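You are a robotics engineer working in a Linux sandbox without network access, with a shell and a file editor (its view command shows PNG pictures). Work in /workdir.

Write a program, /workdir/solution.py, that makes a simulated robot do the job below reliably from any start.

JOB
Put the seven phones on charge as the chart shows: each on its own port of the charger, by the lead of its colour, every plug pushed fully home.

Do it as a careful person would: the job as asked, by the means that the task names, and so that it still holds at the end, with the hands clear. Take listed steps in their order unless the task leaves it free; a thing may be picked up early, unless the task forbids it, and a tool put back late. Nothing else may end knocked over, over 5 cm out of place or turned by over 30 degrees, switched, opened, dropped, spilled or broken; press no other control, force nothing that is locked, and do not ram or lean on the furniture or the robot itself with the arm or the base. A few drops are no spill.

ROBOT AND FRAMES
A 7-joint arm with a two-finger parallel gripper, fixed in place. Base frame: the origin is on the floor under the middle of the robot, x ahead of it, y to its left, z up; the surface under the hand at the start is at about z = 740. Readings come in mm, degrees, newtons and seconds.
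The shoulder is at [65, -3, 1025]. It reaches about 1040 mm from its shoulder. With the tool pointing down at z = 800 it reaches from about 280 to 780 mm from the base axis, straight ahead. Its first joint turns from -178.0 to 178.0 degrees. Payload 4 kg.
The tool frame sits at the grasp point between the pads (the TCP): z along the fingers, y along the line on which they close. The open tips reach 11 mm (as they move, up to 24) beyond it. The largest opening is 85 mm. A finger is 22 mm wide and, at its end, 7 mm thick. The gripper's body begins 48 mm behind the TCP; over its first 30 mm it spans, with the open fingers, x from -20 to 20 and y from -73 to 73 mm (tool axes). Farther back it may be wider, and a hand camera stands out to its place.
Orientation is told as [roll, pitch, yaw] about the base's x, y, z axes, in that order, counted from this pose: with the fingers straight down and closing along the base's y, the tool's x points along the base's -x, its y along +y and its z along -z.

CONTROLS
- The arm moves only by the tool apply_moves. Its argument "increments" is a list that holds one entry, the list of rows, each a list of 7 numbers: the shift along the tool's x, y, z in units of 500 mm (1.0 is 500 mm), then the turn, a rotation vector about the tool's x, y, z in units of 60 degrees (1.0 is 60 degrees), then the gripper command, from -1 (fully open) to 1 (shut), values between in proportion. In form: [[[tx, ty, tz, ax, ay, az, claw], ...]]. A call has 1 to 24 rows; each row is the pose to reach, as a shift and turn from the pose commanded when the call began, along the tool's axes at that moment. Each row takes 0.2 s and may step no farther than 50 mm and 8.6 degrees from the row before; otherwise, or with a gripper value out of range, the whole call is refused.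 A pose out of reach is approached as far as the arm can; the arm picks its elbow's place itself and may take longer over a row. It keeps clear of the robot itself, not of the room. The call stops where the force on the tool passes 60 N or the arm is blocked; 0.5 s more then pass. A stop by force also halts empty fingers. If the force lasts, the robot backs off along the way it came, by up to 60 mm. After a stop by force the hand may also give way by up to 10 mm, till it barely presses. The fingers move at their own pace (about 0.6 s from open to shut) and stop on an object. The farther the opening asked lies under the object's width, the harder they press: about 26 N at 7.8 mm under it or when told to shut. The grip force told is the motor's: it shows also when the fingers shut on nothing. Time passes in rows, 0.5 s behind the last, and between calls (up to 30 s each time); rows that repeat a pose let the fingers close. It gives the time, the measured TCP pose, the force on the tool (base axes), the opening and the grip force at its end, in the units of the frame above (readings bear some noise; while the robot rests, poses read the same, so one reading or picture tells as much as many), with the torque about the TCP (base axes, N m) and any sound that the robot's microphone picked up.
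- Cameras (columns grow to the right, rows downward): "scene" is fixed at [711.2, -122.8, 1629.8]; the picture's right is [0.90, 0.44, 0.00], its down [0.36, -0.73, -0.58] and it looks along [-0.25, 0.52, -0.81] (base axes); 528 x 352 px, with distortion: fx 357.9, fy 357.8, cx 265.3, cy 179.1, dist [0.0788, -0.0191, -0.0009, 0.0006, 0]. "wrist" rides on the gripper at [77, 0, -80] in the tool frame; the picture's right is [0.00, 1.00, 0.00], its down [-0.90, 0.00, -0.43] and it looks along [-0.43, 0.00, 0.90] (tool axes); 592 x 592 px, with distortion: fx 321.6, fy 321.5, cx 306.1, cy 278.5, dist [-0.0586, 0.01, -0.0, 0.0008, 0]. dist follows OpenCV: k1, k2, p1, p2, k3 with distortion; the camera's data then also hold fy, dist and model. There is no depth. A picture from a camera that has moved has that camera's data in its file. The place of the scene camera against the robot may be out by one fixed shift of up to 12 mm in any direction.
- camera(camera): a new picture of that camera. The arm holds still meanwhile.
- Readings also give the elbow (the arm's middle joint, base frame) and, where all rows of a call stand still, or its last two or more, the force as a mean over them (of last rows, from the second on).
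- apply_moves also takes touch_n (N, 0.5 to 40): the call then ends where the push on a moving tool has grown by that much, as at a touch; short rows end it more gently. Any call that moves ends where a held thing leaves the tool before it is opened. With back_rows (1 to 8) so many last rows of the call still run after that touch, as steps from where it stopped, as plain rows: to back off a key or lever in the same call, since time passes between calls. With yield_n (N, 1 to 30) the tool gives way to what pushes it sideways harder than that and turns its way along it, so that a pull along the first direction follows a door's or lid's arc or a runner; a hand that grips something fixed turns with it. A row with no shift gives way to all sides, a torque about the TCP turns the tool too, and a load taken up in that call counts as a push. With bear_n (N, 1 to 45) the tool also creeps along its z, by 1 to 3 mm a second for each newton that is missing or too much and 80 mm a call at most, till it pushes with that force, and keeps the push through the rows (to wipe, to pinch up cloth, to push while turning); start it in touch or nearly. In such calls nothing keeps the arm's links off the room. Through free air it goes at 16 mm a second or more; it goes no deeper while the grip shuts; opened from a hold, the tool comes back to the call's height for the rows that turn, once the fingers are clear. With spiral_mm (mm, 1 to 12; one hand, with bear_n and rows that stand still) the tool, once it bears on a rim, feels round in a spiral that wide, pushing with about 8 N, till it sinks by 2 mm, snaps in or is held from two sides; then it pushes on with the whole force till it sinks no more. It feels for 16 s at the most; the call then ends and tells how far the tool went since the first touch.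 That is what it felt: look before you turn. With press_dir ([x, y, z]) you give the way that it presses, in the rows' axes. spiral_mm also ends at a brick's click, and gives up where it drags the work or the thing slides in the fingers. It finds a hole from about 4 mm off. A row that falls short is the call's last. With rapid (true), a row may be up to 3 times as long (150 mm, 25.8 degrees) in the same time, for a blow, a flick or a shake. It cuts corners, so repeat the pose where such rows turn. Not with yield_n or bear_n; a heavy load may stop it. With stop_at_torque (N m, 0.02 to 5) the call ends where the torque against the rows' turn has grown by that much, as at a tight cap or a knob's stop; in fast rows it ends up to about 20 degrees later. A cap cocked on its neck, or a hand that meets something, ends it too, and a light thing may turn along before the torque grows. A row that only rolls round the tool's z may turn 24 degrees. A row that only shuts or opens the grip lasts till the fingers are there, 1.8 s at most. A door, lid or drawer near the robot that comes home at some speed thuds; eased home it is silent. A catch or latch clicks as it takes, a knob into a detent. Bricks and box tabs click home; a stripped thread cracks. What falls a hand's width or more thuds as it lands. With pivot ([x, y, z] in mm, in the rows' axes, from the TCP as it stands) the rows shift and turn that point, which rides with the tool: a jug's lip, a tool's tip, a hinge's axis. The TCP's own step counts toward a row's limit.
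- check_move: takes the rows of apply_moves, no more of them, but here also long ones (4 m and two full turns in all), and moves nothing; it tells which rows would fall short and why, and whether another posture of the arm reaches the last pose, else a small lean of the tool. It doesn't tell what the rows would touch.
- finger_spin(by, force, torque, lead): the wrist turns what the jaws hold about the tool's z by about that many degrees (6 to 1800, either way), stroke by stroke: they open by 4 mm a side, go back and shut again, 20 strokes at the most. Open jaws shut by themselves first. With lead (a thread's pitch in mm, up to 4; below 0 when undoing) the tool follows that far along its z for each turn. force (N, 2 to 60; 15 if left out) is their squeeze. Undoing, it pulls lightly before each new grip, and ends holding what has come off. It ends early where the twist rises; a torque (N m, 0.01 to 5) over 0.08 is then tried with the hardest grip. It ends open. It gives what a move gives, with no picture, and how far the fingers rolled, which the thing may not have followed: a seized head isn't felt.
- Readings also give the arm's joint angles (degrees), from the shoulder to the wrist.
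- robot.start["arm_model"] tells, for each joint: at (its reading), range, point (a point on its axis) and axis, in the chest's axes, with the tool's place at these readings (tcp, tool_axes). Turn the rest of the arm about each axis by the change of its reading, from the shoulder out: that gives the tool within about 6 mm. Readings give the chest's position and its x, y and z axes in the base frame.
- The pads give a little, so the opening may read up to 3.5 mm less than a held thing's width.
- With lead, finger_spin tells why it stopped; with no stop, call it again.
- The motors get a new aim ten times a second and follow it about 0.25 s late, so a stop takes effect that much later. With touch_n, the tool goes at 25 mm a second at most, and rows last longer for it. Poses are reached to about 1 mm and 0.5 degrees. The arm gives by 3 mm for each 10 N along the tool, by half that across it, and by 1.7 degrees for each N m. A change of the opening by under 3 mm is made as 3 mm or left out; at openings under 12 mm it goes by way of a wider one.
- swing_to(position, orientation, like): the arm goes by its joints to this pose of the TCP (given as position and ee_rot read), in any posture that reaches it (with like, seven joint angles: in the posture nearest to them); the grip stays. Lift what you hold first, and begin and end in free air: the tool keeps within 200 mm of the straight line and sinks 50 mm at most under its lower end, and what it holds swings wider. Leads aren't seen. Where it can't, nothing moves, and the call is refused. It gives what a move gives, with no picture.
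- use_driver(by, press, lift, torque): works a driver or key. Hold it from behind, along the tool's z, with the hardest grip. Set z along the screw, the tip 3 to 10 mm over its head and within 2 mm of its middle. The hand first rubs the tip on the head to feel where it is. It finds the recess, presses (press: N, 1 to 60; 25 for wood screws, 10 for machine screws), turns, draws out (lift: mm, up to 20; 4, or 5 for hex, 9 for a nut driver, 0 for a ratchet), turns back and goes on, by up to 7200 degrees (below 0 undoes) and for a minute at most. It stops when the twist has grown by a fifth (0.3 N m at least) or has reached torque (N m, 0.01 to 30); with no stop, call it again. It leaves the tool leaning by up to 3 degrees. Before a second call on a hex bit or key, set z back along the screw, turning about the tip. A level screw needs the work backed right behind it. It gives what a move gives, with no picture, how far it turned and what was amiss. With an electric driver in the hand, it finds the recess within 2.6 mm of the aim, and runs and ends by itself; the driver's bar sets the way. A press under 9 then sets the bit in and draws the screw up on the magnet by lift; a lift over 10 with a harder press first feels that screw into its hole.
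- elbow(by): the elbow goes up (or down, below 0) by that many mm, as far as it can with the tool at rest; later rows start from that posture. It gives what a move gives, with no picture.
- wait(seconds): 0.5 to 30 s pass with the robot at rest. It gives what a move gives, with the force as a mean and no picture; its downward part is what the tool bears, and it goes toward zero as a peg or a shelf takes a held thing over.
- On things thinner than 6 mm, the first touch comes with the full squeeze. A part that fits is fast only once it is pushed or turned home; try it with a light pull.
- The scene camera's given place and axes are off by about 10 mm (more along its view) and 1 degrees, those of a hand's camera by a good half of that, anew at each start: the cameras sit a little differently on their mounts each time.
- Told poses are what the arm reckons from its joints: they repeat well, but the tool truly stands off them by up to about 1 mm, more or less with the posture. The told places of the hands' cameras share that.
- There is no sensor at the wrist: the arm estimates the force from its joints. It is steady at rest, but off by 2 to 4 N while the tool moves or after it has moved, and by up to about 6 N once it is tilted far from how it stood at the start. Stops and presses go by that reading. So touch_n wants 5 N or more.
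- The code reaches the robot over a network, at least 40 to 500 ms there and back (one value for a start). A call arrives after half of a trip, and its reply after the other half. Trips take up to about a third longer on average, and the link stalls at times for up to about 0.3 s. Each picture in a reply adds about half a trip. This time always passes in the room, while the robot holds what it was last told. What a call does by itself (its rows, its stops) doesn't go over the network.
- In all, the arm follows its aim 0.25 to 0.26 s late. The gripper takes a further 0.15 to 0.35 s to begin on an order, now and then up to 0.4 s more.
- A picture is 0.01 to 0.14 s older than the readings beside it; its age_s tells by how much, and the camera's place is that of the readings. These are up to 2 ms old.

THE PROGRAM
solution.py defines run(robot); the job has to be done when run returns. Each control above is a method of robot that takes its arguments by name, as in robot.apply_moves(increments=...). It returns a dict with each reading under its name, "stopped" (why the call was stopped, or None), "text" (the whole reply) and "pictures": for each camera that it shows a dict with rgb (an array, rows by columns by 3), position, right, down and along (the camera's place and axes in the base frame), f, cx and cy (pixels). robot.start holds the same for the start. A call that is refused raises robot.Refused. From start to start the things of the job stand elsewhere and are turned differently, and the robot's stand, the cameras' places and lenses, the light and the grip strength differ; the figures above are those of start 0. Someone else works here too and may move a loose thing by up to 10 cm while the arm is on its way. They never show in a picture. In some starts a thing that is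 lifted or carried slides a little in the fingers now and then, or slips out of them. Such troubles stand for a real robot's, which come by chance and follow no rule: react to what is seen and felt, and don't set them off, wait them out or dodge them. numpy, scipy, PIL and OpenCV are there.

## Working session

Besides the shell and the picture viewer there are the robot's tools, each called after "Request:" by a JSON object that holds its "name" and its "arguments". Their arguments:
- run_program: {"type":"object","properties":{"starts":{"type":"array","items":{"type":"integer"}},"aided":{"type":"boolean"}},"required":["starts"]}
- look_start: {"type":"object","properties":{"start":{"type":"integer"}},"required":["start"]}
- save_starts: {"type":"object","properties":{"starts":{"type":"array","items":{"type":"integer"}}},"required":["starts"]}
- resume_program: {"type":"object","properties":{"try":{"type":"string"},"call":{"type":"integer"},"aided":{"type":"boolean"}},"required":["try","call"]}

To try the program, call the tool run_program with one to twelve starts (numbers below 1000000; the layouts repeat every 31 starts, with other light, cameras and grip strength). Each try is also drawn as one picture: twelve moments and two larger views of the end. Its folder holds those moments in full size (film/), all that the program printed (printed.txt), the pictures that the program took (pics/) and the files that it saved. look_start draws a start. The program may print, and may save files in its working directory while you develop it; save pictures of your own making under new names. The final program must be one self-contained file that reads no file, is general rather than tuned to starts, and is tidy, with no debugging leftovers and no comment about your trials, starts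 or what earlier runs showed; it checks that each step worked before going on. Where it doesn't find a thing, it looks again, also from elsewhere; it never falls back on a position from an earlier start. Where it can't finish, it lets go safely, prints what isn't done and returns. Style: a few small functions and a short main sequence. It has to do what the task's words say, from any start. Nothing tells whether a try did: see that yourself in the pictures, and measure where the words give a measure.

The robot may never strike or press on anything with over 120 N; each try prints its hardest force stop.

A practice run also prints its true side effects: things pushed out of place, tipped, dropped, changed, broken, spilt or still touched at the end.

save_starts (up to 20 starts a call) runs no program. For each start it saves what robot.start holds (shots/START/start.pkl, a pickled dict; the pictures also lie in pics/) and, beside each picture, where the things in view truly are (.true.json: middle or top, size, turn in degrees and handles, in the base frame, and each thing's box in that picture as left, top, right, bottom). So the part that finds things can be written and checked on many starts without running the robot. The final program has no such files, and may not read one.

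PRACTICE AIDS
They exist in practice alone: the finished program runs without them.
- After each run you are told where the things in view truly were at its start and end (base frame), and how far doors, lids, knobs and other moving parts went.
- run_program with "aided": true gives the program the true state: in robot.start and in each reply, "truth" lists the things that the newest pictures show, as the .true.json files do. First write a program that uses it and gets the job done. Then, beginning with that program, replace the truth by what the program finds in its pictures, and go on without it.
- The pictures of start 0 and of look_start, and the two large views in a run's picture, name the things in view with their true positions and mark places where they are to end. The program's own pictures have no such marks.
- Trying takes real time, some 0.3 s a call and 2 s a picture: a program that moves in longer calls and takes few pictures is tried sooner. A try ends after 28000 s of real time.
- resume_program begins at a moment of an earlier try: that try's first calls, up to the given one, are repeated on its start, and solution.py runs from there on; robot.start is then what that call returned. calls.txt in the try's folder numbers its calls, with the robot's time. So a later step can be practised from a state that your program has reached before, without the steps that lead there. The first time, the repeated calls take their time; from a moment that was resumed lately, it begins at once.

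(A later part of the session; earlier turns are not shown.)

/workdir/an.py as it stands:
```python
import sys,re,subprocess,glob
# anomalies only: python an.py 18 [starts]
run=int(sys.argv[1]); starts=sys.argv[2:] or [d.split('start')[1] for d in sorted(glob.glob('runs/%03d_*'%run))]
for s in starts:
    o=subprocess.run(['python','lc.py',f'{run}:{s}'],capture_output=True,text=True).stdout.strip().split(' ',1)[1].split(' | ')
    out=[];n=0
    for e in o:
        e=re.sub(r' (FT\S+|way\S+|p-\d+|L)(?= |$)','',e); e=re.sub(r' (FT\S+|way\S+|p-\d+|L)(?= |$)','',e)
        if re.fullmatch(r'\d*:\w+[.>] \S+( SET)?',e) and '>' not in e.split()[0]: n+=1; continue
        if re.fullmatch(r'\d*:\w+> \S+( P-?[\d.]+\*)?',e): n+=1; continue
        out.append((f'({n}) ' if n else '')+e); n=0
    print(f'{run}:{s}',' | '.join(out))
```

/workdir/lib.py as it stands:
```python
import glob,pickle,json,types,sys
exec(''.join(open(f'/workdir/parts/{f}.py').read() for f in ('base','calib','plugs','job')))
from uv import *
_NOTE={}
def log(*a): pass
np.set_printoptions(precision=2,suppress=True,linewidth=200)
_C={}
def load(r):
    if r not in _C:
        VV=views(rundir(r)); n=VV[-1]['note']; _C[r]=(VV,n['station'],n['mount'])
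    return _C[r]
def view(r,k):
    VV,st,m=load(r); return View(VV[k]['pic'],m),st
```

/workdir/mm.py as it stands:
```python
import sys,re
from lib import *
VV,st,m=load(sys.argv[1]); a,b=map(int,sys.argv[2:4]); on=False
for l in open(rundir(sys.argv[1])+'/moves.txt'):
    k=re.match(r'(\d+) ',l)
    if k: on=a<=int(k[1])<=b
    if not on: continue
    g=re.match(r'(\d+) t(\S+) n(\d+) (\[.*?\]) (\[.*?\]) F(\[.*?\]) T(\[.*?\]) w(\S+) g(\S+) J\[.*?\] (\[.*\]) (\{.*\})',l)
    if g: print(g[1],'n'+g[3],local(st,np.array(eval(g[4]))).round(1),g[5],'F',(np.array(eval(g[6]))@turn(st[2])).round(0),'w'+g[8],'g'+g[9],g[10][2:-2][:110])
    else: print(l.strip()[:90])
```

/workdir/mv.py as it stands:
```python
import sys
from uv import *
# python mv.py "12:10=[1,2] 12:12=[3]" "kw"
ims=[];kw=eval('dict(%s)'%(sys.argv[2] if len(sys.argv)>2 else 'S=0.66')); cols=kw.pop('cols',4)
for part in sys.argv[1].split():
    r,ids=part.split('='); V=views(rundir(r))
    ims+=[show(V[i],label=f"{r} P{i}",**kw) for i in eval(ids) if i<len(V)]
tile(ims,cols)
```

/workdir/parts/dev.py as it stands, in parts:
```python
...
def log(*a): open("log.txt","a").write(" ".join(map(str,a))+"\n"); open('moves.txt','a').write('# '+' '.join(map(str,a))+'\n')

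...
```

Request:
{"name": "run_program", "arguments": {"starts": [28,29,30,75,76,77,64,72,74,78,79,70]}}

```text
start 28: the program ran to its end; ended at 1106 s after 658 calls; force stops 0; side effects: none; picture: runs/022_start28/film.png
truly, at the start (base frame, mm): white phone lead middle [41.0, 579.0, 742.0]; wide white plug middle [134.0, 633.0, 744.0], turned -48.0 degrees; small white plug middle [105.0, 665.0, 744.0], turned -48.0 degrees; red phone lead middle [133.0, 573.0, 742.0]; wide red plug middle [227.0, 619.0, 744.0], turned -60.0 degrees; small red plug middle [204.0, 657.0, 744.0], turned -60.0 degrees; yellow phone lead middle [236.0, 433.0, 742.0]; wide yellow plug middle [328.0, 489.0, 744.0], turned -47.0 degrees; round yellow plug middle [300.0, 523.0, 744.0], turned -47.0 degrees; blue phone lead middle [320.0, 365.0, 742.0]; wide blue plug middle [424.0, 395.0, 744.0], turned -62.0 degrees; small blue plug middle [403.0, 434.0, 744.0], turned -62.0 degrees; orange phone lead middle [467.0, 241.0, 742.0]; wide orange plug middle [473.0, 343.0, 744.0], turned -18.0 degrees; small orange plug middle [520.0, 340.0, 744.0], turned -18.0 degrees; green phone lead middle [488.0, 226.0, 744.0]
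truly, at the end (base frame, mm): white phone lead middle [277.0, 598.0, 767.0]; wide white plug middle [433.0, 534.0, 777.0], turned -45.0 degrees; small white plug middle [214.0, 753.0, 777.0], turned -45.0 degrees; red phone lead middle [303.0, 544.0, 760.0]; wide red plug middle [452.0, 515.0, 777.0], turned -45.0 degrees; small red plug middle [272.0, 696.0, 777.0], turned -45.0 degrees; yellow phone lead middle [334.0, 499.0, 758.0]; wide yellow plug middle [471.0, 496.0, 777.0], turned -45.0 degrees; round yellow plug middle [333.0, 640.0, 777.0], turned -45.0 degrees; blue phone lead middle [371.0, 454.0, 758.0]; wide blue plug middle [491.0, 477.0, 777.0], turned -45.0 degrees; small blue plug middle [388.0, 579.0, 777.0], turned -45.0 degrees; orange phone lead middle [476.0, 347.0, 759.0]; wide orange plug middle [510.0, 458.0, 777.0], turned -45.0 degrees; small orange plug middle [594.0, 374.0, 777.0], turned -45.0 degrees; green phone lead middle [521.0, 307.0, 759.0]

start 29: the program ran to its end; ended at 1175 s after 819 calls; force stops 0; side effects: none; picture: runs/022_start29/film.png
truly, at the start (base frame, mm): white phone lead middle [-20.0, 623.0, 742.0]; wide white plug middle [63.0, 691.0, 744.0], turned -39.0 degrees; small white plug middle [29.0, 719.0, 744.0], turned -39.0 degrees; red phone lead middle [82.0, 504.0, 743.0]; wide red plug middle [131.0, 599.0, 745.0], turned -18.0 degrees; small red plug middle [88.0, 612.0, 744.0], turned -15.0 degrees; yellow phone lead middle [158.0, 501.0, 743.0]; wide yellow plug middle [243.0, 568.0, 744.0], turned -39.0 degrees; round yellow plug middle [211.0, 598.0, 744.0], turned -39.0 degrees; blue phone lead middle [190.0, 400.0, 742.0]; wide blue plug middle [265.0, 477.0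, 744.0], turned -32.0 degrees; small blue plug middle [227.0, 500.0, 744.0], turned -32.0 degrees; orange phone lead middle [324.0, 294.0, 743.0]; wide orange plug middle [329.0, 402.0, 744.0], turned -14.0 degrees; small orange plug middle [370.0, 389.0, 744.0], turned -17.0 degrees; green phone lead middle [342.0, 219.0, 743.0]
truly, at the end (base frame, mm): white phone lead middle [171.0, 633.0, 767.0]; wide white plug middle [327.0, 569.0, 777.0], turned -45.0 degrees; small white plug middle [108.0, 789.0, 777.0], turned -45.0 degrees; red phone lead middle [196.0, 581.0, 760.0]; wide red plug middle [346.0, 550.0, 777.0], turned -45.0 degrees; small red plug middle [166.0, 731.0, 777.0], turned -45.0 degrees; yellow phone lead middle [227.0, 535.0, 758.0]; wide yellow plug middle [365.0, 531.0, 777.0], turned -45.0 degrees; round yellow plug middle [227.0, 675.0, 777.0], turned -45.0 degrees; blue phone lead middle [265.0, 489.0, 758.0]; wide blue plug middle [385.0, 512.0, 777.0], turned -45.0 degrees; small blue plug middle [282.0, 615.0, 777.0], turned -45.0 degrees; orange phone lead middle [370.0, 382.0, 758.0]; wide orange plug middle [404.0, 493.0, 777.0], turned -45.0 degrees; small orange plug middle [488.0, 409.0, 777.0], turned -45.0 degrees; green phone lead middle [414.0, 342.0, 758.0]

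start 30: the program ran to its end; ended at 1061 s after 676 calls; force stops 0; side effects: none; picture: runs/022_start30/film.png
truly, at the start (base frame, mm): white phone lead middle [15.0, 614.0, 743.0]; wide white plug middle [102.0, 669.0, 745.0], turned -44.0 degrees; small white plug middle [79.0, 705.0, 744.0], turned -43.0 degrees; red phone lead middle [87.0, 580.0, 742.0]; wide red plug middle [197.0, 584.0, 744.0], turned -77.0 degrees; small red plug middle [182.0, 625.0, 744.0], turned -76.0 degrees; yellow phone lead middle [199.0, 350.0, 743.0]; wide yellow plug middle [295.0, 402.0, 745.0], turned -53.0 degrees; round yellow plug middle [269.0, 434.0, 744.0], turned -47.0 degrees; blue phone lead middle [285.0, 348.0, 742.0]; wide blue plug middle [388.0, 380.0, 744.0], turned -60.0 degrees; small blue plug middle [366.0, 418.0, 744.0], turned -60.0 degrees; orange phone lead middle [381.0, 280.0, 742.0]; wide orange plug middle [452.0, 362.0, 744.0], turned -52.0 degrees; small orange plug middle [477.0, 326.0, 744.0], turned -54.0 degrees; green phone lead middle [391.0, 187.0, 742.0]
truly, at the end (base frame, mm): white phone lead middle [242.0, 562.0, 766.0]; wide white plug middle [398.0, 499.0, 777.0], turned -45.0 degrees; small white plug middle [179.0, 718.0, 777.0], turned -45.0 degrees; red phone lead middle [268.0, 509.0, 759.0]; wide red plug middle [417.0, 480.0, 777.0], turned -45.0 degrees; small red plug middle [237.0, 660.0, 777.0], turned -44.0 degrees; yellow phone lead middle [299.0, 463.0, 758.0]; wide yellow plug middle [436.0, 460.0, 777.0], turned -45.0 degrees; round yellow plug middle [298.0, 604.0, 777.0], turned -44.0 degrees; blue phone lead middle [336.0, 418.0, 757.0]; wide blue plug middle [455.0, 441.0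, 777.0], turned -45.0 degrees; small blue plug middle [353.0, 544.0, 777.0], turned -45.0 degrees; orange phone lead middle [441.0, 311.0, 758.0]; wide orange plug middle [475.0, 422.0, 777.0], turned -45.0 degrees; small orange plug middle [558.0, 339.0, 777.0], turned -45.0 degrees; green phone lead middle [486.0, 272.0, 759.0]

start 75: the program ran to its end; ended at 1655 s after 1153 calls; force stops 0; side effects: none; picture: runs/022_start75/film.png
truly, at the start (base frame, mm): white phone lead middle [34.0, 634.0, 742.0]; wide white plug middle [125.0, 691.0, 744.0], turned -46.0 degrees; small white plug middle [95.0, 722.0, 744.0], turned -46.0 degrees; red phone lead middle [117.0, 426.0, 743.0]; wide red plug middle [156.0, 525.0, 745.0], turned -9.0 degrees; small red plug middle [113.0, 534.0, 744.0], turned -10.0 degrees; yellow phone lead middle [173.0, 468.0, 744.0]; wide yellow plug middle [240.0, 540.0, 744.0], turned -37.0 degrees; round yellow plug middle [207.0, 569.0, 744.0], turned -37.0 degrees; blue phone lead middle [319.0, 371.0, 743.0]; wide blue plug middle [381.0, 462.0, 744.0], turned -23.0 degrees; small blue plug middle [338.0, 473.0, 744.0], turned -22.0 degrees; orange phone lead middle [287.0, 313.0, 743.0]; wide orange plug middle [388.0, 399.0, 745.0], turned -63.0 degrees; small orange plug middle [386.0, 245.0, 744.0], turned -111.0 degrees; green phone lead middle [445.0, 223.0, 743.0]
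truly, at the end (base frame, mm): white phone lead middle [236.0, 622.0, 779.0]; wide white plug middle [362.0, 534.0, 778.0], turned -45.0 degrees; small white plug middle [144.0, 753.0, 777.0], turned -45.0 degrees; red phone lead middle [233.0, 544.0, 760.0]; wide red plug middle [382.0, 515.0, 777.0], turned -45.0 degrees; small red plug middle [202.0, 695.0, 777.0], turned -45.0 degrees; yellow phone lead middle [271.0, 499.0, 760.0]; wide yellow plug middle [401.0, 496.0, 777.0], turned -45.0 degrees; round yellow plug middle [262.0, 640.0, 777.0], turned -45.0 degrees; blue phone lead middle [297.0, 455.0, 758.0]; wide blue plug middle [420.0, 477.0, 777.0], turned -45.0 degrees; small blue plug middle [314.0, 577.0, 782.0], turned -47.0 degrees; orange phone lead middle [405.0, 347.0, 758.0]; wide orange plug middle [439.0, 458.0, 777.0], turned -45.0 degrees; small orange plug middle [523.0, 374.0, 777.0], turned -45.0 degrees; green phone lead middle [451.0, 307.0, 759.0]

start 76: the program ran to its end; ended at 1393 s after 816 calls; force stops 0; side effects: none; picture: runs/022_start76/film.png
truly, at the start (base frame, mm): white phone lead middle [464.0, 398.0, 743.0]; wide white plug middle [558.0, 446.0, 745.0], turned -50.0 degrees; small white plug middle [533.0, 482.0, 744.0], turned -51.0 degrees; red phone lead middle [515.0, 384.0, 743.0]; wide red plug middle [611.0, 334.0, 744.0], turned -106.0 degrees; small red plug middle [623.0, 377.0, 744.0], turned -107.0 degrees; yellow phone lead middle [496.0, 230.0, 742.0]; wide yellow plug middle [613.0, 235.0, 744.0], turned -81.0 degrees; round yellow plug middle [585.0, 276.0, 744.0], turned -81.0 degrees; blue phone lead middle [491.0, 179.0, 744.0]; wide blue plug middle [586.0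, 144.0, 744.0], turned -102.0 degrees; small blue plug middle [600.0, 170.0, 744.0], turned -100.0 degrees; orange phone lead middle [455.0, 56.0, 742.0]; wide orange plug middle [562.0, 67.0, 744.0], turned -96.0 degrees; small orange plug middle [557.0, 23.0, 744.0], turned -96.0 degrees; green phone lead middle [518.0, -119.0, 742.0]
truly, at the end (base frame, mm): white phone lead middle [618.0, 327.0, 767.0]; wide white plug middle [684.0, 171.0, 777.0], turned -90.0 degrees; small white plug middle [684.0, 481.0, 777.0], turned -90.0 degrees; red phone lead middle [599.0, 272.0, 760.0]; wide red plug middle [684.0, 144.0, 777.0], turned -90.0 degrees; small red plug middle [684.0, 399.0, 777.0], turned -90.0 degrees; yellow phone lead middle [589.0, 217.0, 758.0]; wide yellow plug middle [684.0, 117.0, 777.0], turned -90.0 degrees; round yellow plug middle [688.0, 317.0, 777.0], turned -90.0 degrees; blue phone lead middle [583.0, 159.0, 758.0]; wide blue plug middle [684.0, 90.0, 777.0], turned -90.0 degrees; small blue plug middle [684.0, 235.0, 777.0], turned -90.0 degrees; orange phone lead middle [582.0, 10.0, 758.0]; wide orange plug middle [684.0, 63.0, 777.0], turned -90.0 degrees; small orange plug middle [684.0, -55.0, 777.0], turned -90.0 degrees; green phone lead middle [586.0, -43.0, 759.0]

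start 77: the program ran to its end; ended at 967 s after 596 calls; force stops 1, the hardest at 60 N; side effects: none; picture: runs/022_start77/film.png
truly, at the start (base frame, mm): white phone lead middle [53.0, 612.0, 742.0]; wide white plug middle [129.0, 688.0, 744.0], turned -33.0 degrees; small white plug middle [92.0, 712.0, 744.0], turned -33.0 degrees; red phone lead middle [169.0, 495.0, 742.0]; wide red plug middle [268.0, 542.0, 744.0], turned -51.0 degrees; small red plug middle [238.0, 573.0, 744.0], turned -48.0 degrees; yellow phone lead middle [182.0, 366.0, 744.0]; wide yellow plug middle [263.0, 439.0, 745.0], turned -40.0 degrees; round yellow plug middle [236.0, 457.0, 748.0], turned -47.0 degrees; blue phone lead middle [241.0, 423.0, 742.0]; wide blue plug middle [325.0, 490.0, 744.0], turned -40.0 degrees; small blue plug middle [292.0, 518.0, 744.0], turned -40.0 degrees; orange phone lead middle [386.0, 252.0, 742.0]; wide orange plug middle [412.0, 357.0, 744.0], turned -26.0 degrees; small orange plug middle [451.0, 337.0, 744.0], turned -26.0 degrees; green phone lead middle [475.0, 211.0, 742.0]
truly, at the end (base frame, mm): white phone lead middle [206.0, 598.0, 767.0]; wide white plug middle [362.0, 534.0, 777.0], turned -45.0 degrees; small white plug middle [143.0, 754.0, 777.0], turned -45.0 degrees; red phone lead middle [232.0, 545.0, 760.0]; wide red plug middle [382.0, 515.0, 777.0], turned -45.0 degrees; small red plug middle [201.0, 696.0, 777.0], turned -45.0 degrees; yellow phone lead middle [263.0, 500.0, 758.0]; wide yellow plug middle [401.0, 496.0, 777.0], turned -45.0 degrees; round yellow plug middle [262.0, 640.0, 777.0], turned -45.0 degrees; blue phone lead middle [300.0, 454.0, 758.0]; wide blue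 plug middle [420.0, 477.0, 777.0], turned -45.0 degrees; small blue plug middle [317.0, 580.0, 777.0], turned -45.0 degrees; orange phone lead middle [405.0, 347.0, 758.0]; wide orange plug middle [439.0, 458.0, 777.0], turned -45.0 degrees; small orange plug middle [522.0, 375.0, 777.0], turned -45.0 degrees; green phone lead middle [451.0, 307.0, 759.0]

start 64: the program ran to its end; ended at 1110 s after 708 calls; force stops 0; side effects: none; picture: runs/022_start64/film.png
truly, at the start (base frame, mm): white phone lead middle [-62.0, 768.0, 742.0]; wide white plug middle [45.0, 781.0, 744.0], turned -71.0 degrees; small white plug middle [30.0, 823.0, 744.0], turned -71.0 degrees; red phone lead middle [103.0, 575.0, 743.0]; wide red plug middle [194.0, 626.0, 744.0], turned -49.0 degrees; small red plug middle [170.0, 662.0, 744.0], turned -49.0 degrees; yellow phone lead middle [137.0, 522.0, 743.0]; wide yellow plug middle [242.0, 551.0, 744.0], turned -64.0 degrees; round yellow plug middle [224.0, 588.0, 744.0], turned -61.0 degrees; blue phone lead middle [262.0, 479.0, 742.0]; wide blue plug middle [369.0, 477.0, 744.0], turned -79.0 degrees; small blue plug middle [361.0, 520.0, 744.0], turned -79.0 degrees; orange phone lead middle [263.0, 318.0, 742.0]; wide orange plug middle [343.0, 391.0, 744.0], turned -59.0 degrees; small orange plug middle [365.0, 353.0, 744.0], turned -59.0 degrees; green phone lead middle [423.0, 266.0, 742.0]
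truly, at the end (base frame, mm): white phone lead middle [171.0, 632.0, 767.0]; wide white plug middle [327.0, 569.0, 777.0], turned -45.0 degrees; red phone lead middle [196.0, 581.0, 760.0]; wide red plug middle [346.0, 550.0, 777.0], turned -45.0 degrees; yellow phone lead middle [227.0, 535.0, 758.0]; wide yellow plug middle [365.0, 531.0, 777.0], turned -45.0 degrees; blue phone lead middle [264.0, 490.0, 758.0]; wide blue plug middle [384.0, 512.0, 777.0], turned -45.0 degrees; orange phone lead middle [370.0, 382.0, 758.0]; wide orange plug middle [404.0, 493.0, 777.0], turned -45.0 degrees; small orange plug middle [487.0, 410.0, 777.0], turned -45.0 degrees; green phone lead middle [415.0, 342.0, 759.0]; wide green plug middle [423.0, 474.0, 777.0], turned -45.0 degrees; round green plug middle [548.0, 354.0, 777.0], turned -45.0 degrees; black phone lead middle [459.0, 309.0, 761.0]; wide black plug middle [442.0, 455.0, 777.0], turned -45.0 degrees

start 72: the program ran to its end; ended at 1280 s after 854 calls; force stops 0; side effects: none; picture: runs/022_start72/film.png
truly, at the start (base frame, mm): white phone lead middle [450.0, 522.0, 742.0]; wide white plug middle [549.0, 480.0, 744.0], turned -101.0 degrees; small white plug middle [557.0, 523.0, 744.0], turned -101.0 degrees; red phone lead middle [412.0, 423.0, 742.0]; wide red plug middle [513.0, 385.0, 744.0], turned -99.0 degrees; small red plug middle [519.0, 429.0, 744.0], turned -99.0 degrees; yellow phone lead middle [421.0, 324.0, 742.0]; wide yellow plug middle [521.0, 285.0, 744.0], turned -99.0 degrees; round yellow plug middle [531.0, 327.0, 744.0], turned -99.0 degrees; blue phone lead middle [461.0, 137.0, 743.0]; wide blue plug middle [564.0, 168.0, 745.0], turned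 -62.0 degrees; small blue plug middle [542.0, 206.0, 744.0], turned -61.0 degrees; orange phone lead middle [486.0, 80.0, 743.0]; wide orange plug middle [592.0, 89.0, 744.0], turned -94.0 degrees; small orange plug middle [587.0, 46.0, 744.0], turned -95.0 degrees; green phone lead middle [481.0, -105.0, 744.0]
truly, at the end (base frame, mm): white phone lead middle [568.0, 376.0, 766.0]; wide white plug middle [634.0, 221.0, 777.0], turned -90.0 degrees; small white plug middle [634.0, 530.0, 777.0], turned -89.0 degrees; red phone lead middle [549.0, 321.0, 760.0]; wide red plug middle [634.0, 194.0, 777.0], turned -90.0 degrees; small red plug middle [634.0, 449.0, 777.0], turned -89.0 degrees; yellow phone lead middle [539.0, 267.0, 758.0]; wide yellow plug middle [634.0, 167.0, 777.0], turned -90.0 degrees; round yellow plug middle [638.0, 366.0, 777.0], turned -90.0 degrees; blue phone lead middle [533.0, 209.0, 758.0]; wide blue plug middle [634.0, 140.0, 777.0], turned -90.0 degrees; small blue plug middle [634.0, 285.0, 777.0], turned -90.0 degrees; orange phone lead middle [532.0, 59.0, 758.0]; wide orange plug middle [634.0, 113.0, 777.0], turned -90.0 degrees; small orange plug middle [634.0, -5.0, 777.0], turned -90.0 degrees; green phone lead middle [535.0, -3.0, 759.0]

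start 74: the program ran to its end; ended at 1522 s after 936 calls; force stops 0; side effects: none; picture: runs/022_start74/film.png
truly, at the start (base frame, mm): white phone lead middle [135.0, 592.0, 742.0]; wide white plug middle [177.0, 690.0, 744.0], turned -11.0 degrees; small white plug middle [134.0, 699.0, 744.0], turned -11.0 degrees; red phone lead middle [178.0, 455.0, 743.0]; wide red plug middle [223.0, 552.0, 745.0], turned -13.0 degrees; small red plug middle [181.0, 562.0, 744.0], turned -13.0 degrees; yellow phone lead middle [229.0, 483.0, 743.0]; wide yellow plug middle [318.0, 543.0, 744.0], turned -44.0 degrees; round yellow plug middle [289.0, 577.0, 744.0], turned -44.0 degrees; blue phone lead middle [304.0, 365.0, 742.0]; wide blue plug middle [402.0, 411.0, 744.0], turned -53.0 degrees; small blue plug middle [375.0, 446.0, 744.0], turned -53.0 degrees; orange phone lead middle [407.0, 368.0, 742.0]; wide orange plug middle [477.0, 455.0, 744.0], turned -61.0 degrees; small orange plug middle [498.0, 416.0, 744.0], turned -61.0 degrees; green phone lead middle [494.0, 229.0, 743.0]
truly, at the end (base frame, mm): white phone lead middle [277.0, 598.0, 766.0]; wide white plug middle [433.0, 534.0, 777.0], turned -45.0 degrees; red phone lead middle [306.0, 543.0, 760.0]; wide red plug middle [452.0, 515.0, 777.0], turned -45.0 degrees; yellow phone lead middle [334.0, 499.0, 758.0]; wide yellow plug middle [472.0, 496.0, 777.0], turned -45.0 degrees; round yellow plug middle [333.0, 640.0, 777.0], turned -45.0 degrees; blue phone lead middle [371.0, 454.0, 758.0]; wide blue plug middle [491.0, 477.0, 777.0], turned -45.0 degrees; small blue plug middle [388.0, 580.0, 777.0], turned -45.0 degrees; orange phone lead middle [483.0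, 340.0, 759.0]; wide orange plug middle [510.0, 458.0, 777.0], turned -45.0 degrees; small orange plug middle [594.0, 374.0, 777.0], turned -45.0 degrees; green phone lead middle [522.0, 306.0, 759.0]; wide green plug middle [529.0, 438.0, 777.0], turned -45.0 degrees; round green plug middle [654.0, 319.0, 777.0], turned -45.0 degrees

start 78: the program ran to its end; ended at 1371 s after 787 calls; force stops 0; side effects: none; picture: runs/022_start78/film.png
truly, at the start (base frame, mm): white phone lead middle [7.0, 504.0, 741.0]; wide white plug middle [99.0, 558.0, 744.0], turned -48.0 degrees; small white plug middle [70.0, 590.0, 744.0], turned -48.0 degrees; red phone lead middle [176.0, 521.0, 742.0]; wide red plug middle [216.0, 630.0, 744.0], turned -16.0 degrees; small red plug middle [180.0, 618.0, 744.0], turned -12.0 degrees; yellow phone lead middle [206.0, 383.0, 742.0]; wide yellow plug middle [305.0, 465.0, 744.0], turned -49.0 degrees; round yellow plug middle [245.0, 457.0, 744.0], turned -52.0 degrees; blue phone lead middle [343.0, 338.0, 742.0]; wide blue plug middle [420.0, 413.0, 744.0], turned -33.0 degrees; small blue plug middle [383.0, 437.0, 744.0], turned -33.0 degrees; orange phone lead middle [349.0, 214.0, 743.0]; wide orange plug middle [407.0, 332.0, 744.0], turned -34.0 degrees; small orange plug middle [420.0, 259.0, 744.0], turned -28.0 degrees; green phone lead middle [419.0, 165.0, 743.0]
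truly, at the end (base frame, mm): white phone lead middle [241.0, 563.0, 767.0]; wide white plug middle [398.0, 499.0, 777.0], turned -45.0 degrees; small white plug middle [178.0, 718.0, 777.0], turned -45.0 degrees; red phone lead middle [267.0, 510.0, 760.0]; wide red plug middle [417.0, 480.0, 777.0], turned -45.0 degrees; small red plug middle [237.0, 660.0, 777.0], turned -45.0 degrees; yellow phone lead middle [297.0, 465.0, 758.0]; wide yellow plug middle [436.0, 461.0, 777.0], turned -45.0 degrees; round yellow plug middle [297.0, 605.0, 777.0], turned -45.0 degrees; blue phone lead middle [335.0, 419.0, 758.0]; wide blue plug middle [455.0, 441.0, 777.0], turned -45.0 degrees; small blue plug middle [353.0, 544.0, 777.0], turned -45.0 degrees; orange phone lead middle [441.0, 311.0, 758.0]; wide orange plug middle [474.0, 422.0, 777.0], turned -45.0 degrees; small orange plug middle [558.0, 339.0, 777.0], turned -45.0 degrees; green phone lead middle [485.0, 272.0, 759.0]

start 79: the program ran to its end; ended at 1529 s after 896 calls; force stops 0; side effects: none; picture: runs/022_start79/film.png
truly, at the start (base frame, mm): white phone lead middle [-41.0, 659.0, 742.0]; wide white plug middle [66.0, 672.0, 744.0], turned -71.0 degrees; small white plug middle [51.0, 714.0, 744.0], turned -71.0 degrees; red phone lead middle [69.0, 602.0, 742.0]; wide red plug middle [174.0, 620.0, 744.0], turned -68.0 degrees; small red plug middle [158.0, 661.0, 744.0], turned -68.0 degrees; yellow phone lead middle [183.0, 497.0, 742.0]; wide yellow plug middle [255.0, 577.0, 744.0], turned -30.0 degrees; round yellow plug middle [218.0, 602.0, 744.0], turned -30.0 degrees; blue phone lead middle [260.0, 395.0, 743.0]; wide blue plug middle [345.0,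 462.0, 744.0], turned -40.0 degrees; small blue plug middle [311.0, 490.0, 744.0], turned -40.0 degrees; orange phone lead middle [290.0, 331.0, 743.0]; wide orange plug middle [381.0, 386.0, 745.0], turned -70.0 degrees; small orange plug middle [397.0, 345.0, 744.0], turned -71.0 degrees; green phone lead middle [384.0, 265.0, 743.0]
truly, at the end (base frame, mm): white phone lead middle [171.0, 633.0, 767.0]; wide white plug middle [327.0, 569.0, 777.0], turned -45.0 degrees; small white plug middle [108.0, 788.0, 777.0], turned -45.0 degrees; red phone lead middle [196.0, 580.0, 760.0]; wide red plug middle [346.0, 550.0, 777.0], turned -45.0 degrees; small red plug middle [166.0, 730.0, 777.0], turned -45.0 degrees; yellow phone lead middle [228.0, 534.0, 758.0]; wide yellow plug middle [365.0, 531.0, 777.0], turned -45.0 degrees; round yellow plug middle [227.0, 675.0, 777.0], turned -45.0 degrees; blue phone lead middle [265.0, 489.0, 757.0]; wide blue plug middle [384.0, 512.0, 777.0], turned -45.0 degrees; small blue plug middle [282.0, 615.0, 777.0], turned -45.0 degrees; orange phone lead middle [370.0, 382.0, 758.0]; wide orange plug middle [404.0, 493.0, 777.0], turned -45.0 degrees; small orange plug middle [487.0, 410.0, 777.0], turned -45.0 degrees; green phone lead middle [415.0, 342.0, 758.0]

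start 70: the program ran to its end; ended at 1186 s after 617 calls; force stops 0; side effects: none; picture: runs/022_start70/film.png
truly, at the start (base frame, mm): white phone lead middle [68.0, 625.0, 742.0]; wide white plug middle [170.0, 658.0, 744.0], turned -60.0 degrees; small white plug middle [148.0, 696.0, 744.0], turned -60.0 degrees; red phone lead middle [122.0, 507.0, 742.0]; wide red plug middle [229.0, 515.0, 744.0], turned -74.0 degrees; small red plug middle [217.0, 557.0, 744.0], turned -74.0 degrees; yellow phone lead middle [219.0, 462.0, 745.0]; wide yellow plug middle [305.0, 524.0, 744.0], turned -42.0 degrees; round yellow plug middle [275.0, 556.0, 744.0], turned -43.0 degrees; blue phone lead middle [273.0, 384.0, 743.0]; wide blue plug middle [365.0, 431.0, 744.0], turned -49.0 degrees; small blue plug middle [347.0, 467.0, 744.0], turned -48.0 degrees; orange phone lead middle [339.0, 334.0, 742.0]; wide orange plug middle [422.0, 400.0, 744.0], turned -62.0 degrees; small orange plug middle [443.0, 362.0, 744.0], turned -64.0 degrees; green phone lead middle [439.0, 221.0, 742.0]
truly, at the end (base frame, mm): white phone lead middle [241.0, 562.0, 769.0]; wide white plug middle [398.0, 499.0, 777.0], turned -45.0 degrees; small white plug middle [179.0, 718.0, 777.0], turned -45.0 degrees; red phone lead middle [267.0, 510.0, 760.0]; wide red plug middle [417.0, 480.0, 777.0], turned -45.0 degrees; small red plug middle [237.0, 660.0, 777.0], turned -45.0 degrees; yellow phone lead middle [298.0, 466.0, 760.0]; wide yellow plug middle [436.0, 461.0, 777.0], turned -45.0 degrees; round yellow plug middle [298.0, 605.0, 777.0], turned -45.0 degrees; blue phone lead middle [336.0, 419.0, 758.0]; wide blue plug middle [455.0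, 441.0, 777.0], turned -45.0 degrees; small blue plug middle [353.0, 544.0, 777.0], turned -45.0 degrees; orange phone lead middle [441.0, 311.0, 758.0]; wide orange plug middle [474.0, 422.0, 777.0], turned -45.0 degrees; small orange plug middle [558.0, 339.0, 777.0], turned -46.0 degrees; green phone lead middle [486.0, 271.0, 759.0]
```

```bash
cd /workdir; cat > sk.sh <<'E'
for d in runs/$1_*; do echo -n "${d#runs/} [$(cat $d/printed.txt | head -c 200)] "; grep " socket" $d/log.txt | tail -14 | awk '{printf "%s ", ($4<0.8?$4"/":"") $5}'; echo; done
E
sh sk.sh 022; python an.py 22
```

```text
022_start28 [] 0.25 0.25 0.5 -0.5 -0.5 -0.75 -0.0 -0.5 -0.25 -0.75 -0.75 -0.75 -0.5 0.69/-0.25 
022_start29 [] -0.75 0.5 -1.0 -0.25 -1.0 -0.5 -0.5 -0.25 0.25 -0.5 -0.0 -0.25 0.5 0.7/0.25 
022_start30 [] -0.25 0.5 -0.25 -0.5 -0.75 -0.5 -0.75 -0.5 -0.25 -0.75 -0.75 -1.0 -0.75 0.68/-0.0 
022_start64 [] 0.25 1.0 -0.25 -0.0 -0.75 -0.25 -0.25 -0.0 -0.0 -0.25 -0.75 -0.25 -0.25 0.66/-0.0 
022_start70 [] 1.75 1.25 1.25 -0.0 0.5 -0.25 0.5 0.25 -0.25 -0.0 -1.25 -0.25 -1.5 0.58/-0.0 
022_start72 [] 1.25 0.5 1.25 -0.5 0.25 -0.75 0.25 -0.5 -0.75 -0.75 -1.5 -0.5 -1.25 0.68/-0.5 
022_start74 [] -0.0 0.75 -0.0 -0.0 -0.5 -0.5 -0.5 -0.0 -0.0 -0.5 -0.5 -0.25 -0.0 0.67/0.25 
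022_start75 [] 1.0 0.75 0.75 -0.0 -0.25 -1.25 1.75 -0.0 -0.75 -0.5 -1.5 -0.5 -0.75 0.65/-0.25 
022_start76 [] -0.0 0.5 -0.25 -0.5 -1.0 -1.25 -0.5 -0.25 -0.25 -0.5 -0.75 -0.5 -0.75 0.65/-0.25 
022_start77 [] 1.0 0.5 0.5 -0.5 -0.5 -1.25 -0.0 -0.5 -0.75 -0.5 -1.25 -0.5 -1.0 0.67/-0.25 
022_start78 [] 0.5 0.75 0.25 -0.5 -0.75 -1.25 -0.25 -0.25 -0.25 -0.5 -0.75 -0.5 -0.75 0.56/-0.5 
022_start79 [] -0.0 0.5 -0.25 -0.25 -0.75 -0.5 -0.5 -0.0 -0.25 -0.5 -0.75 -0.25 -0.5 0.68/-0.0 
22:28 (14) 36:whiS. -131,419,38 SET [ye/re 387 0.63] [bl/gr 385 0.81] | (5) 75:whiW> -46,347,5 FF2.8/-1 P0.5* | (8) 658 CHECK
22:29 (9) 26:greW. -130,-152,7 tilt(2 z3.5 1.14) SET | (5) 37:whiS. -114,398,8 SET [re/ye 384 0.96] [ye/re 385 0.68] HOOKre-ye | (4) 60:redW. -90,245,8 SET [gr/or 383 0.78] [or/gr 384 0.68] HOOKgr-or | (19) 819 CHECK
22:30 (14) 35:whiS. -86,453,19 SET [re/wh 386 0.92] | (11) 96:redS> -53,293,59 SET | (3) 105:bluS> -51,142,33 !slip FF-1.4/-0 LOST | (2) 676 CHECK
22:64 (13) 37:whiS. -40,466,13 SET [re/ye 385 0.91] [ye/re 387 0.57] HOOKye-re | (19) 708 CHECK
22:70 (2) 13:yelR. -67,187,-4 low(0:5.6) low(-38:-0.9) SET | (24) 617 CHECK whs1.12/1.75 blw0.58/-0.0
22:72 (12) 36:oraS. -62,-140,-37 SET [bl/or 370 0.81] [or/bl 364 1.0] HOOKbl-or | (6) 61:oraS. -60,-138,-35 SET [re/ye 383 1.0] [bl/gr 388 0.71] [gr/bl 372 0.89] HOOKgr-bl | (5) 102:whiS> -54,392,-3 tilt(-3 z3.5 1.06) P-0.1* | (13) 854 CHECK
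22:74 (16) 43:oraS. -48,-144,-28 SET [re/ye 386 0.84] [ye/re 386 0.7] HOOKre-ye | (4) 66:redW. -89,247,7 SET [wh/re 381 0.85] [bl/gr 385 0.83] [gr/bl 387 0.85] HOOKbl-gr | (4) 92:blaW. -89,-247,-9 SET [gr/bl 387 0.84] | (5) 116:whiW> -38,350,10 SET | (6) 140:redS> -58,293,56 SET | 142:redS> -50,304,29 tilt(4 z2.5 1.16) FF3.0/1 FF2.9/0 P1.7* | (2) 936 CHECK
22:75 (14) 40:bluS. -78,126,44 SET [bl/or 362 0.97] [or/bl 369 0.98] HOOKor-bl | (6) 65:oraS. -73,-125,-29 SET [re/ye 379 0.76] [ye/re 364 0.61] HOOKre-ye | (4) 87:yelR. -66,291,17 DRAW36 [-98 275.] [96.7 0 0.] w3.2 | 89:yelR. -95,268,-6 low(0:3.9) low(-38:-0.9) w0.8 | (1) 92:yelR. -66,261,-4 low(0:5.0) low(-38:5.0) low(32:-0.2) SET | (2) 102:yelR. -69,242,4 low(0:2.1) low(-38:-0.8) w0.0 | 104:yelR. -50,242,14 SET [re/ye 382 0.72] [bl/gr 386 0.78] [gr/bl 386 0.81] HOOKbl-gr | (7) 145:bluW> -27,46,-4 FF1.5/-0 P2.5* | (2) 154:whiW> -67,359,2 tilt(-2 z3.5 1.16) !slip FF-1.7/-2 LOST | (1) 158:whiW> -31,97,-46 tilt(2 z5.0 0.95) !slip LOST | (1) 161:whiW> -23,137,-43 tilt(8 z4.0 0.87) w0.0 | (1) 164:whiW> -36,103,-60 tilt(5 z3.5 1.05) SET | (6) 188:redS> -72,296,65 SET | (4) 1153 CHECK bls1.15/1.75
22:76 (12) 32:whiS. -151,407,37 SET [wh/re 380 0.78] [re/wh 386 0.63] HOOKwh-re | (9) 88:yelW> -54,186,7 tilt(-6 z3.5 0.96) FF0.5/1 P-7.6 P-6.6 P-3.7 P-5.4 P-4.4 P-3.2 SET | (2) 97:whiW> -53,342,-7 SET | (9) 816 CHECK
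22:77 (1) 11:redW. -70,156,-29 LOST | (1) 15:yelR. -156,116,-3 tilt(-5 z5.0 0.97) SET | (1) 18:yelW. -135,88,-41 tilt(0 z3.5 1.08) SET | (5) 30:bluW. -68,77,0 SET [re/ye 382 0.94] [gr/bl 383 0.94] | (14) 596 CHECK
22:78 (16) 39:redS. -79,320,30 SET [re/ye 379 1.0] [gr/or 379 0.79] [or/gr 386 0.88] HOOKgr-or | (10) 95:whiW> -49,347,0 tilt(-5 z4.0 1.03) !slip LOST | (1) 98:whiW> -35,120,-54 tilt(10 z3.0 1.01) SET | (9) 787 CHECK blw0.56/-0.5
22:79 (13) 39:blaW. -68,-271,-30 SET [bl/or 371 0.9] [or/bl 362 0.72] HOOKor-bl | (6) 64:oraS. -69,-125,-26 SET [bl/gr 381 0.94] [gr/bl 386 0.64] HOOKgr-bl | (4) 96:greR. -90,-249,0 SET [bl/gr 388 0.98] | (3) 114:yelW> -55,186,4 FF1.5/-0 FF2.6/-0 P1.6* | (4) 129:blaW> -48,-266,0 FF1.9/0 P1.9* | (5) 896 CHECK
```

View /workdir/runs/022_start75/film.png

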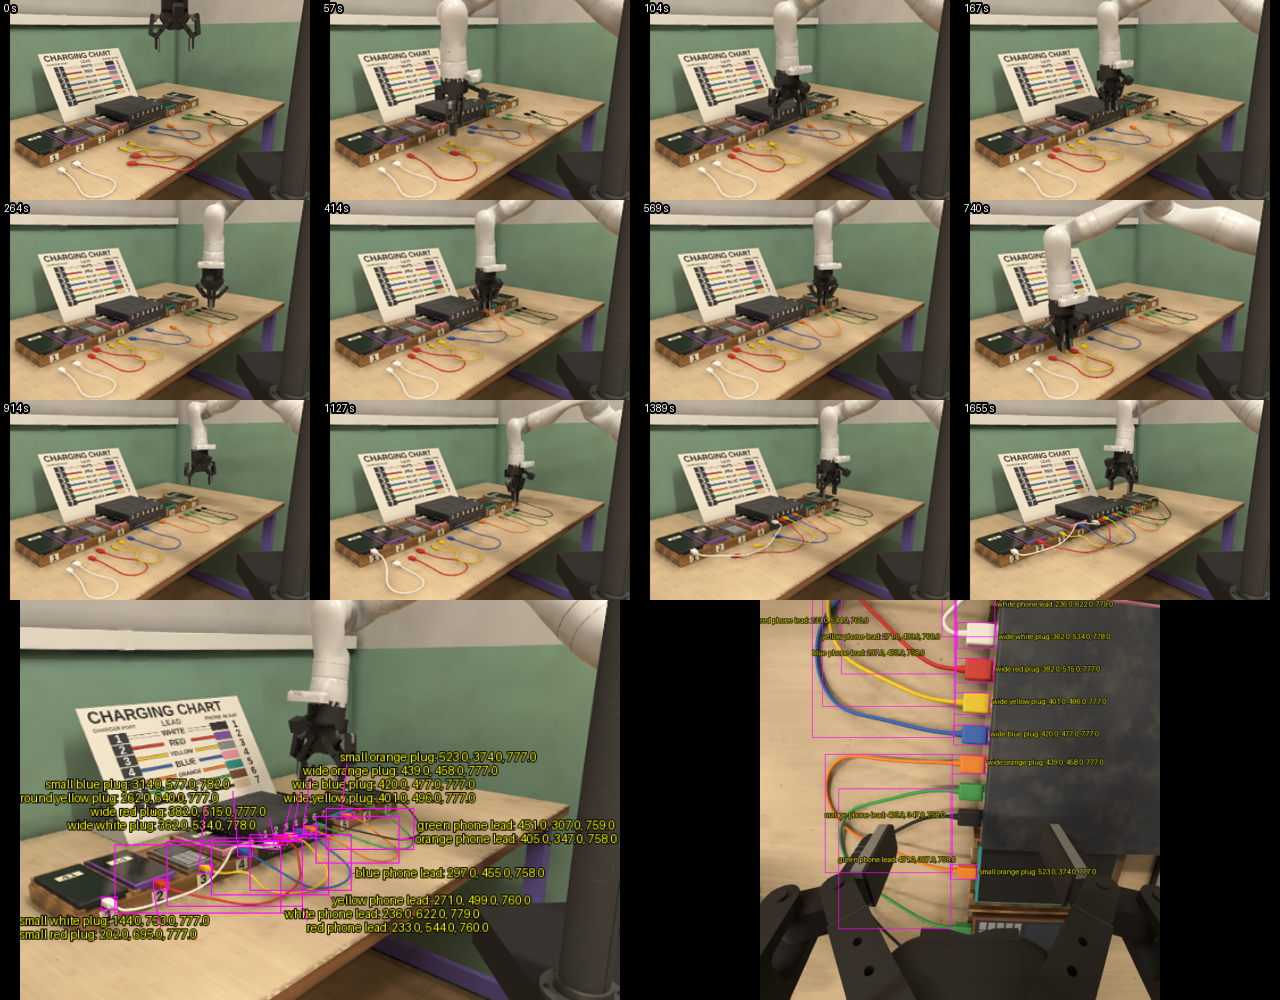

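```bash
cd /workdir && python lc.py 22:75 154 215 | cut -c1-1500; python - <<'E'
from lib import *
VV,st,m=load('22:75')
print([(d['k'],d['tag'][-22:]) for d in VV[-22:]])
E
python mv.py "22:75=[-5,-4,-8,-7,-6,-1]" "S=0.72,cols=3"
```

```text
22:75 25:greR. -63,-189,18 SET | 27:greW. -78,-147,18 SET | 29:oraS. -198,-141,-66 SET | 31:oraW. -76,-24,-2
[(183, 'losely/look_from_aside'), (184, 'plug_in/bring/insert'), (185, '_in/bring/look_closely'), (186, 'losely/look_from_aside'), (187, 'plug_in/bring/insert'), (188, '_in/bring/look_closely'), (189, 'losely/look_from_aside'), (190, '_in/bring/look_closely'), (191, '_in/bring/look_closely'), (192, 'losely/look_from_aside'), (193, 'plug_in/bring/insert'), (194, '_in/bring/look_closely'), (195, 'losely/look_from_aside'), (196, 'plug_in/bring/insert'), (197, '_in/bring/look_closely'), (198, 'losely/look_from_aside'), (199, 'plug_in/bring/insert'), (200, 'kets/look_down/look_at'), (201, 'kets/look_down/look_at'), (202, 'kets/look_down/look_at'), (203, 'kets/look_down/look_at'), (204, 'kets/look_down/look_at')]
```

View /workdir/v/a.png

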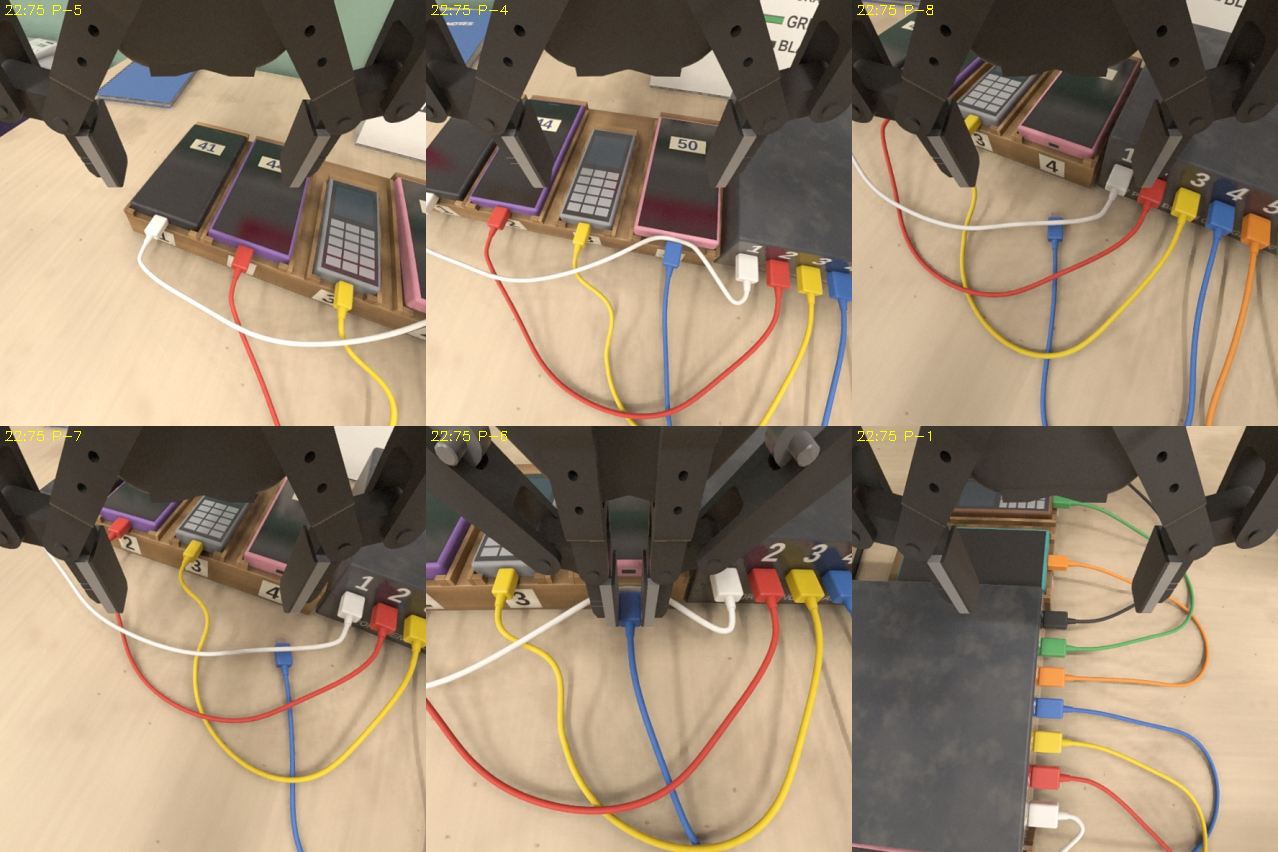

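```bash
cd /workdir && grep -A12 "bring blue small True" runs/022_start75/log.txt | cut -c1-140; python mv.py "22:75=[-4]" "S=4,cols=1,crop=(250,470,230,440)"; cp v/a.png v/b.png;  python mv.py "22:76=[-4]" "S=4,cols=1,crop=(250,470,230,440)"; python -c "
import cv2,numpy as np
a=np.hstack([cv2.imread('v/b.png'),cv2.imread('v/a.png')]); cv2.imwrite('v/a.png',cv2.resize(a,None,fx=0.7,fy=0.7))"; N=$(grep "PIC 199" runs/022_start75/moves.txt | cut -d' ' -f1); python mm.py 22:75 $((N-4)) $((N+10)) | cut -c1-150
```

```text
bring blue small True [70.  0.  0.]
 seen blue [('small', array([-58.76, 116.13]), 25, 1.06, -0.34)]
 tilt [0.  0.  0.  0.5] -1 0.95
 way [-20.  -8.   0.] 0.619 0.039
 lower 0 [ 0.49 -0.26 -0.31]
 down [ 0.49 -0.16  0.09] [0.8, -1.5, 0.0]
 shut [ 0.49 -0.16  0.09] 13.6 23.3
 lined [-9.84 -0.07  0.37]
 felt True [ 3.11 -0.2  -1.13] [-4.45 -3.05 -1.1 ]
 pushed [ 0.63  0.23 -0.63] [-5.37 -3.26  0.1 ] 13.6 snap stopped in row 9: the force on the tool changed by as much a
 socket white small 1.15 1.0
 socket white wide 1.25 0.75
 socket red small 1.21 0.75
1131 n4 [-61.6 113.3  28.2] [0.1, 0.0, 69.9] F [-0. -2. -0.] w13.6 g23.3 mean force: [1.2, -1.44, -0.04]
#  shut [ 0.49 -0.16  0.09] 13.6 23.3
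1132 n4 [-61.9 113.3  83.4] [0.2, 0.0, 69.9] F [-1. -3. -2.] w13.6 g23.9 
1133 n4 [-35.8 143.3  83. ] [0.1, -0.1, 45.1] F [-1. -3. -2.] w13.6 g23.8 
1134 n5 [-35.8 143.4  63.1] [0.2, -0.2, 45.1] F [ 1. -2.  0.] w13.6 g23.1 
1135 PIC 199 plug_in/bring/insert
1136 n5 [-24.  143.2  60.7] [0.1, -0.1, 45.1] F [-1. -2. -2.] w13.6 g23.7 
1137 n1 [-23.3 143.9  62.1] [0.2, -0.2, 45.1] F [-1. -3. -1.] w13.6 g24.4 
1138 n1 [-23.3 143.6  61. ] [0.2, -0.2, 45.1] F [-1. -3. -2.] w13.6 g24.1 
#  lined [-9.84 -0.07  0.37]
1139 n13 [-18.4 143.5  60.5] [0.1, 0.0, 45.1] F [-4. -3. -1.] w13.6 g24.3 
#  felt True [ 3.11 -0.2  -1.13] [-4.45 -3.05 -1.1 ]
1140 n9 [-12.8 143.9  61. ] [-0.2, 1.8, 45.3] F [-5. -3.  0.] w13.6 g23.9 heard: snap', "stopped in row 9: the force on the tool changed by as much as
#  pushed [ 0.63  0.23 -0.63] [-5.37 -3.26  0.1 ] 13.6 snap stopped in row 9: the force on
1141 n1 [-12.8 144.   61. ] [-0.2, 1.9, 45.4] F [-8. -4.  2.] w13.6 g23.5 
1142 n3 [-13.3 144.2  60.9] [-0.2, 1.8, 45.4] F [-4. -1. -1.] w18.1 g0.0 mean force: [-1.78, -3.89, -0.81]
1143 n4 [-11.6 144.6 104. ] [-0.2, 1.8, 45.4] F [-0. -1. -0.] w18.3 g0.0 
1144 n6 [-18.1 339.2 134.4] [0.0, -10.0, 68.4] F [ 1. -2. -1.] w85.3 g0.1 
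1145 PIC 200 check_sockets/look_down/look_at
```

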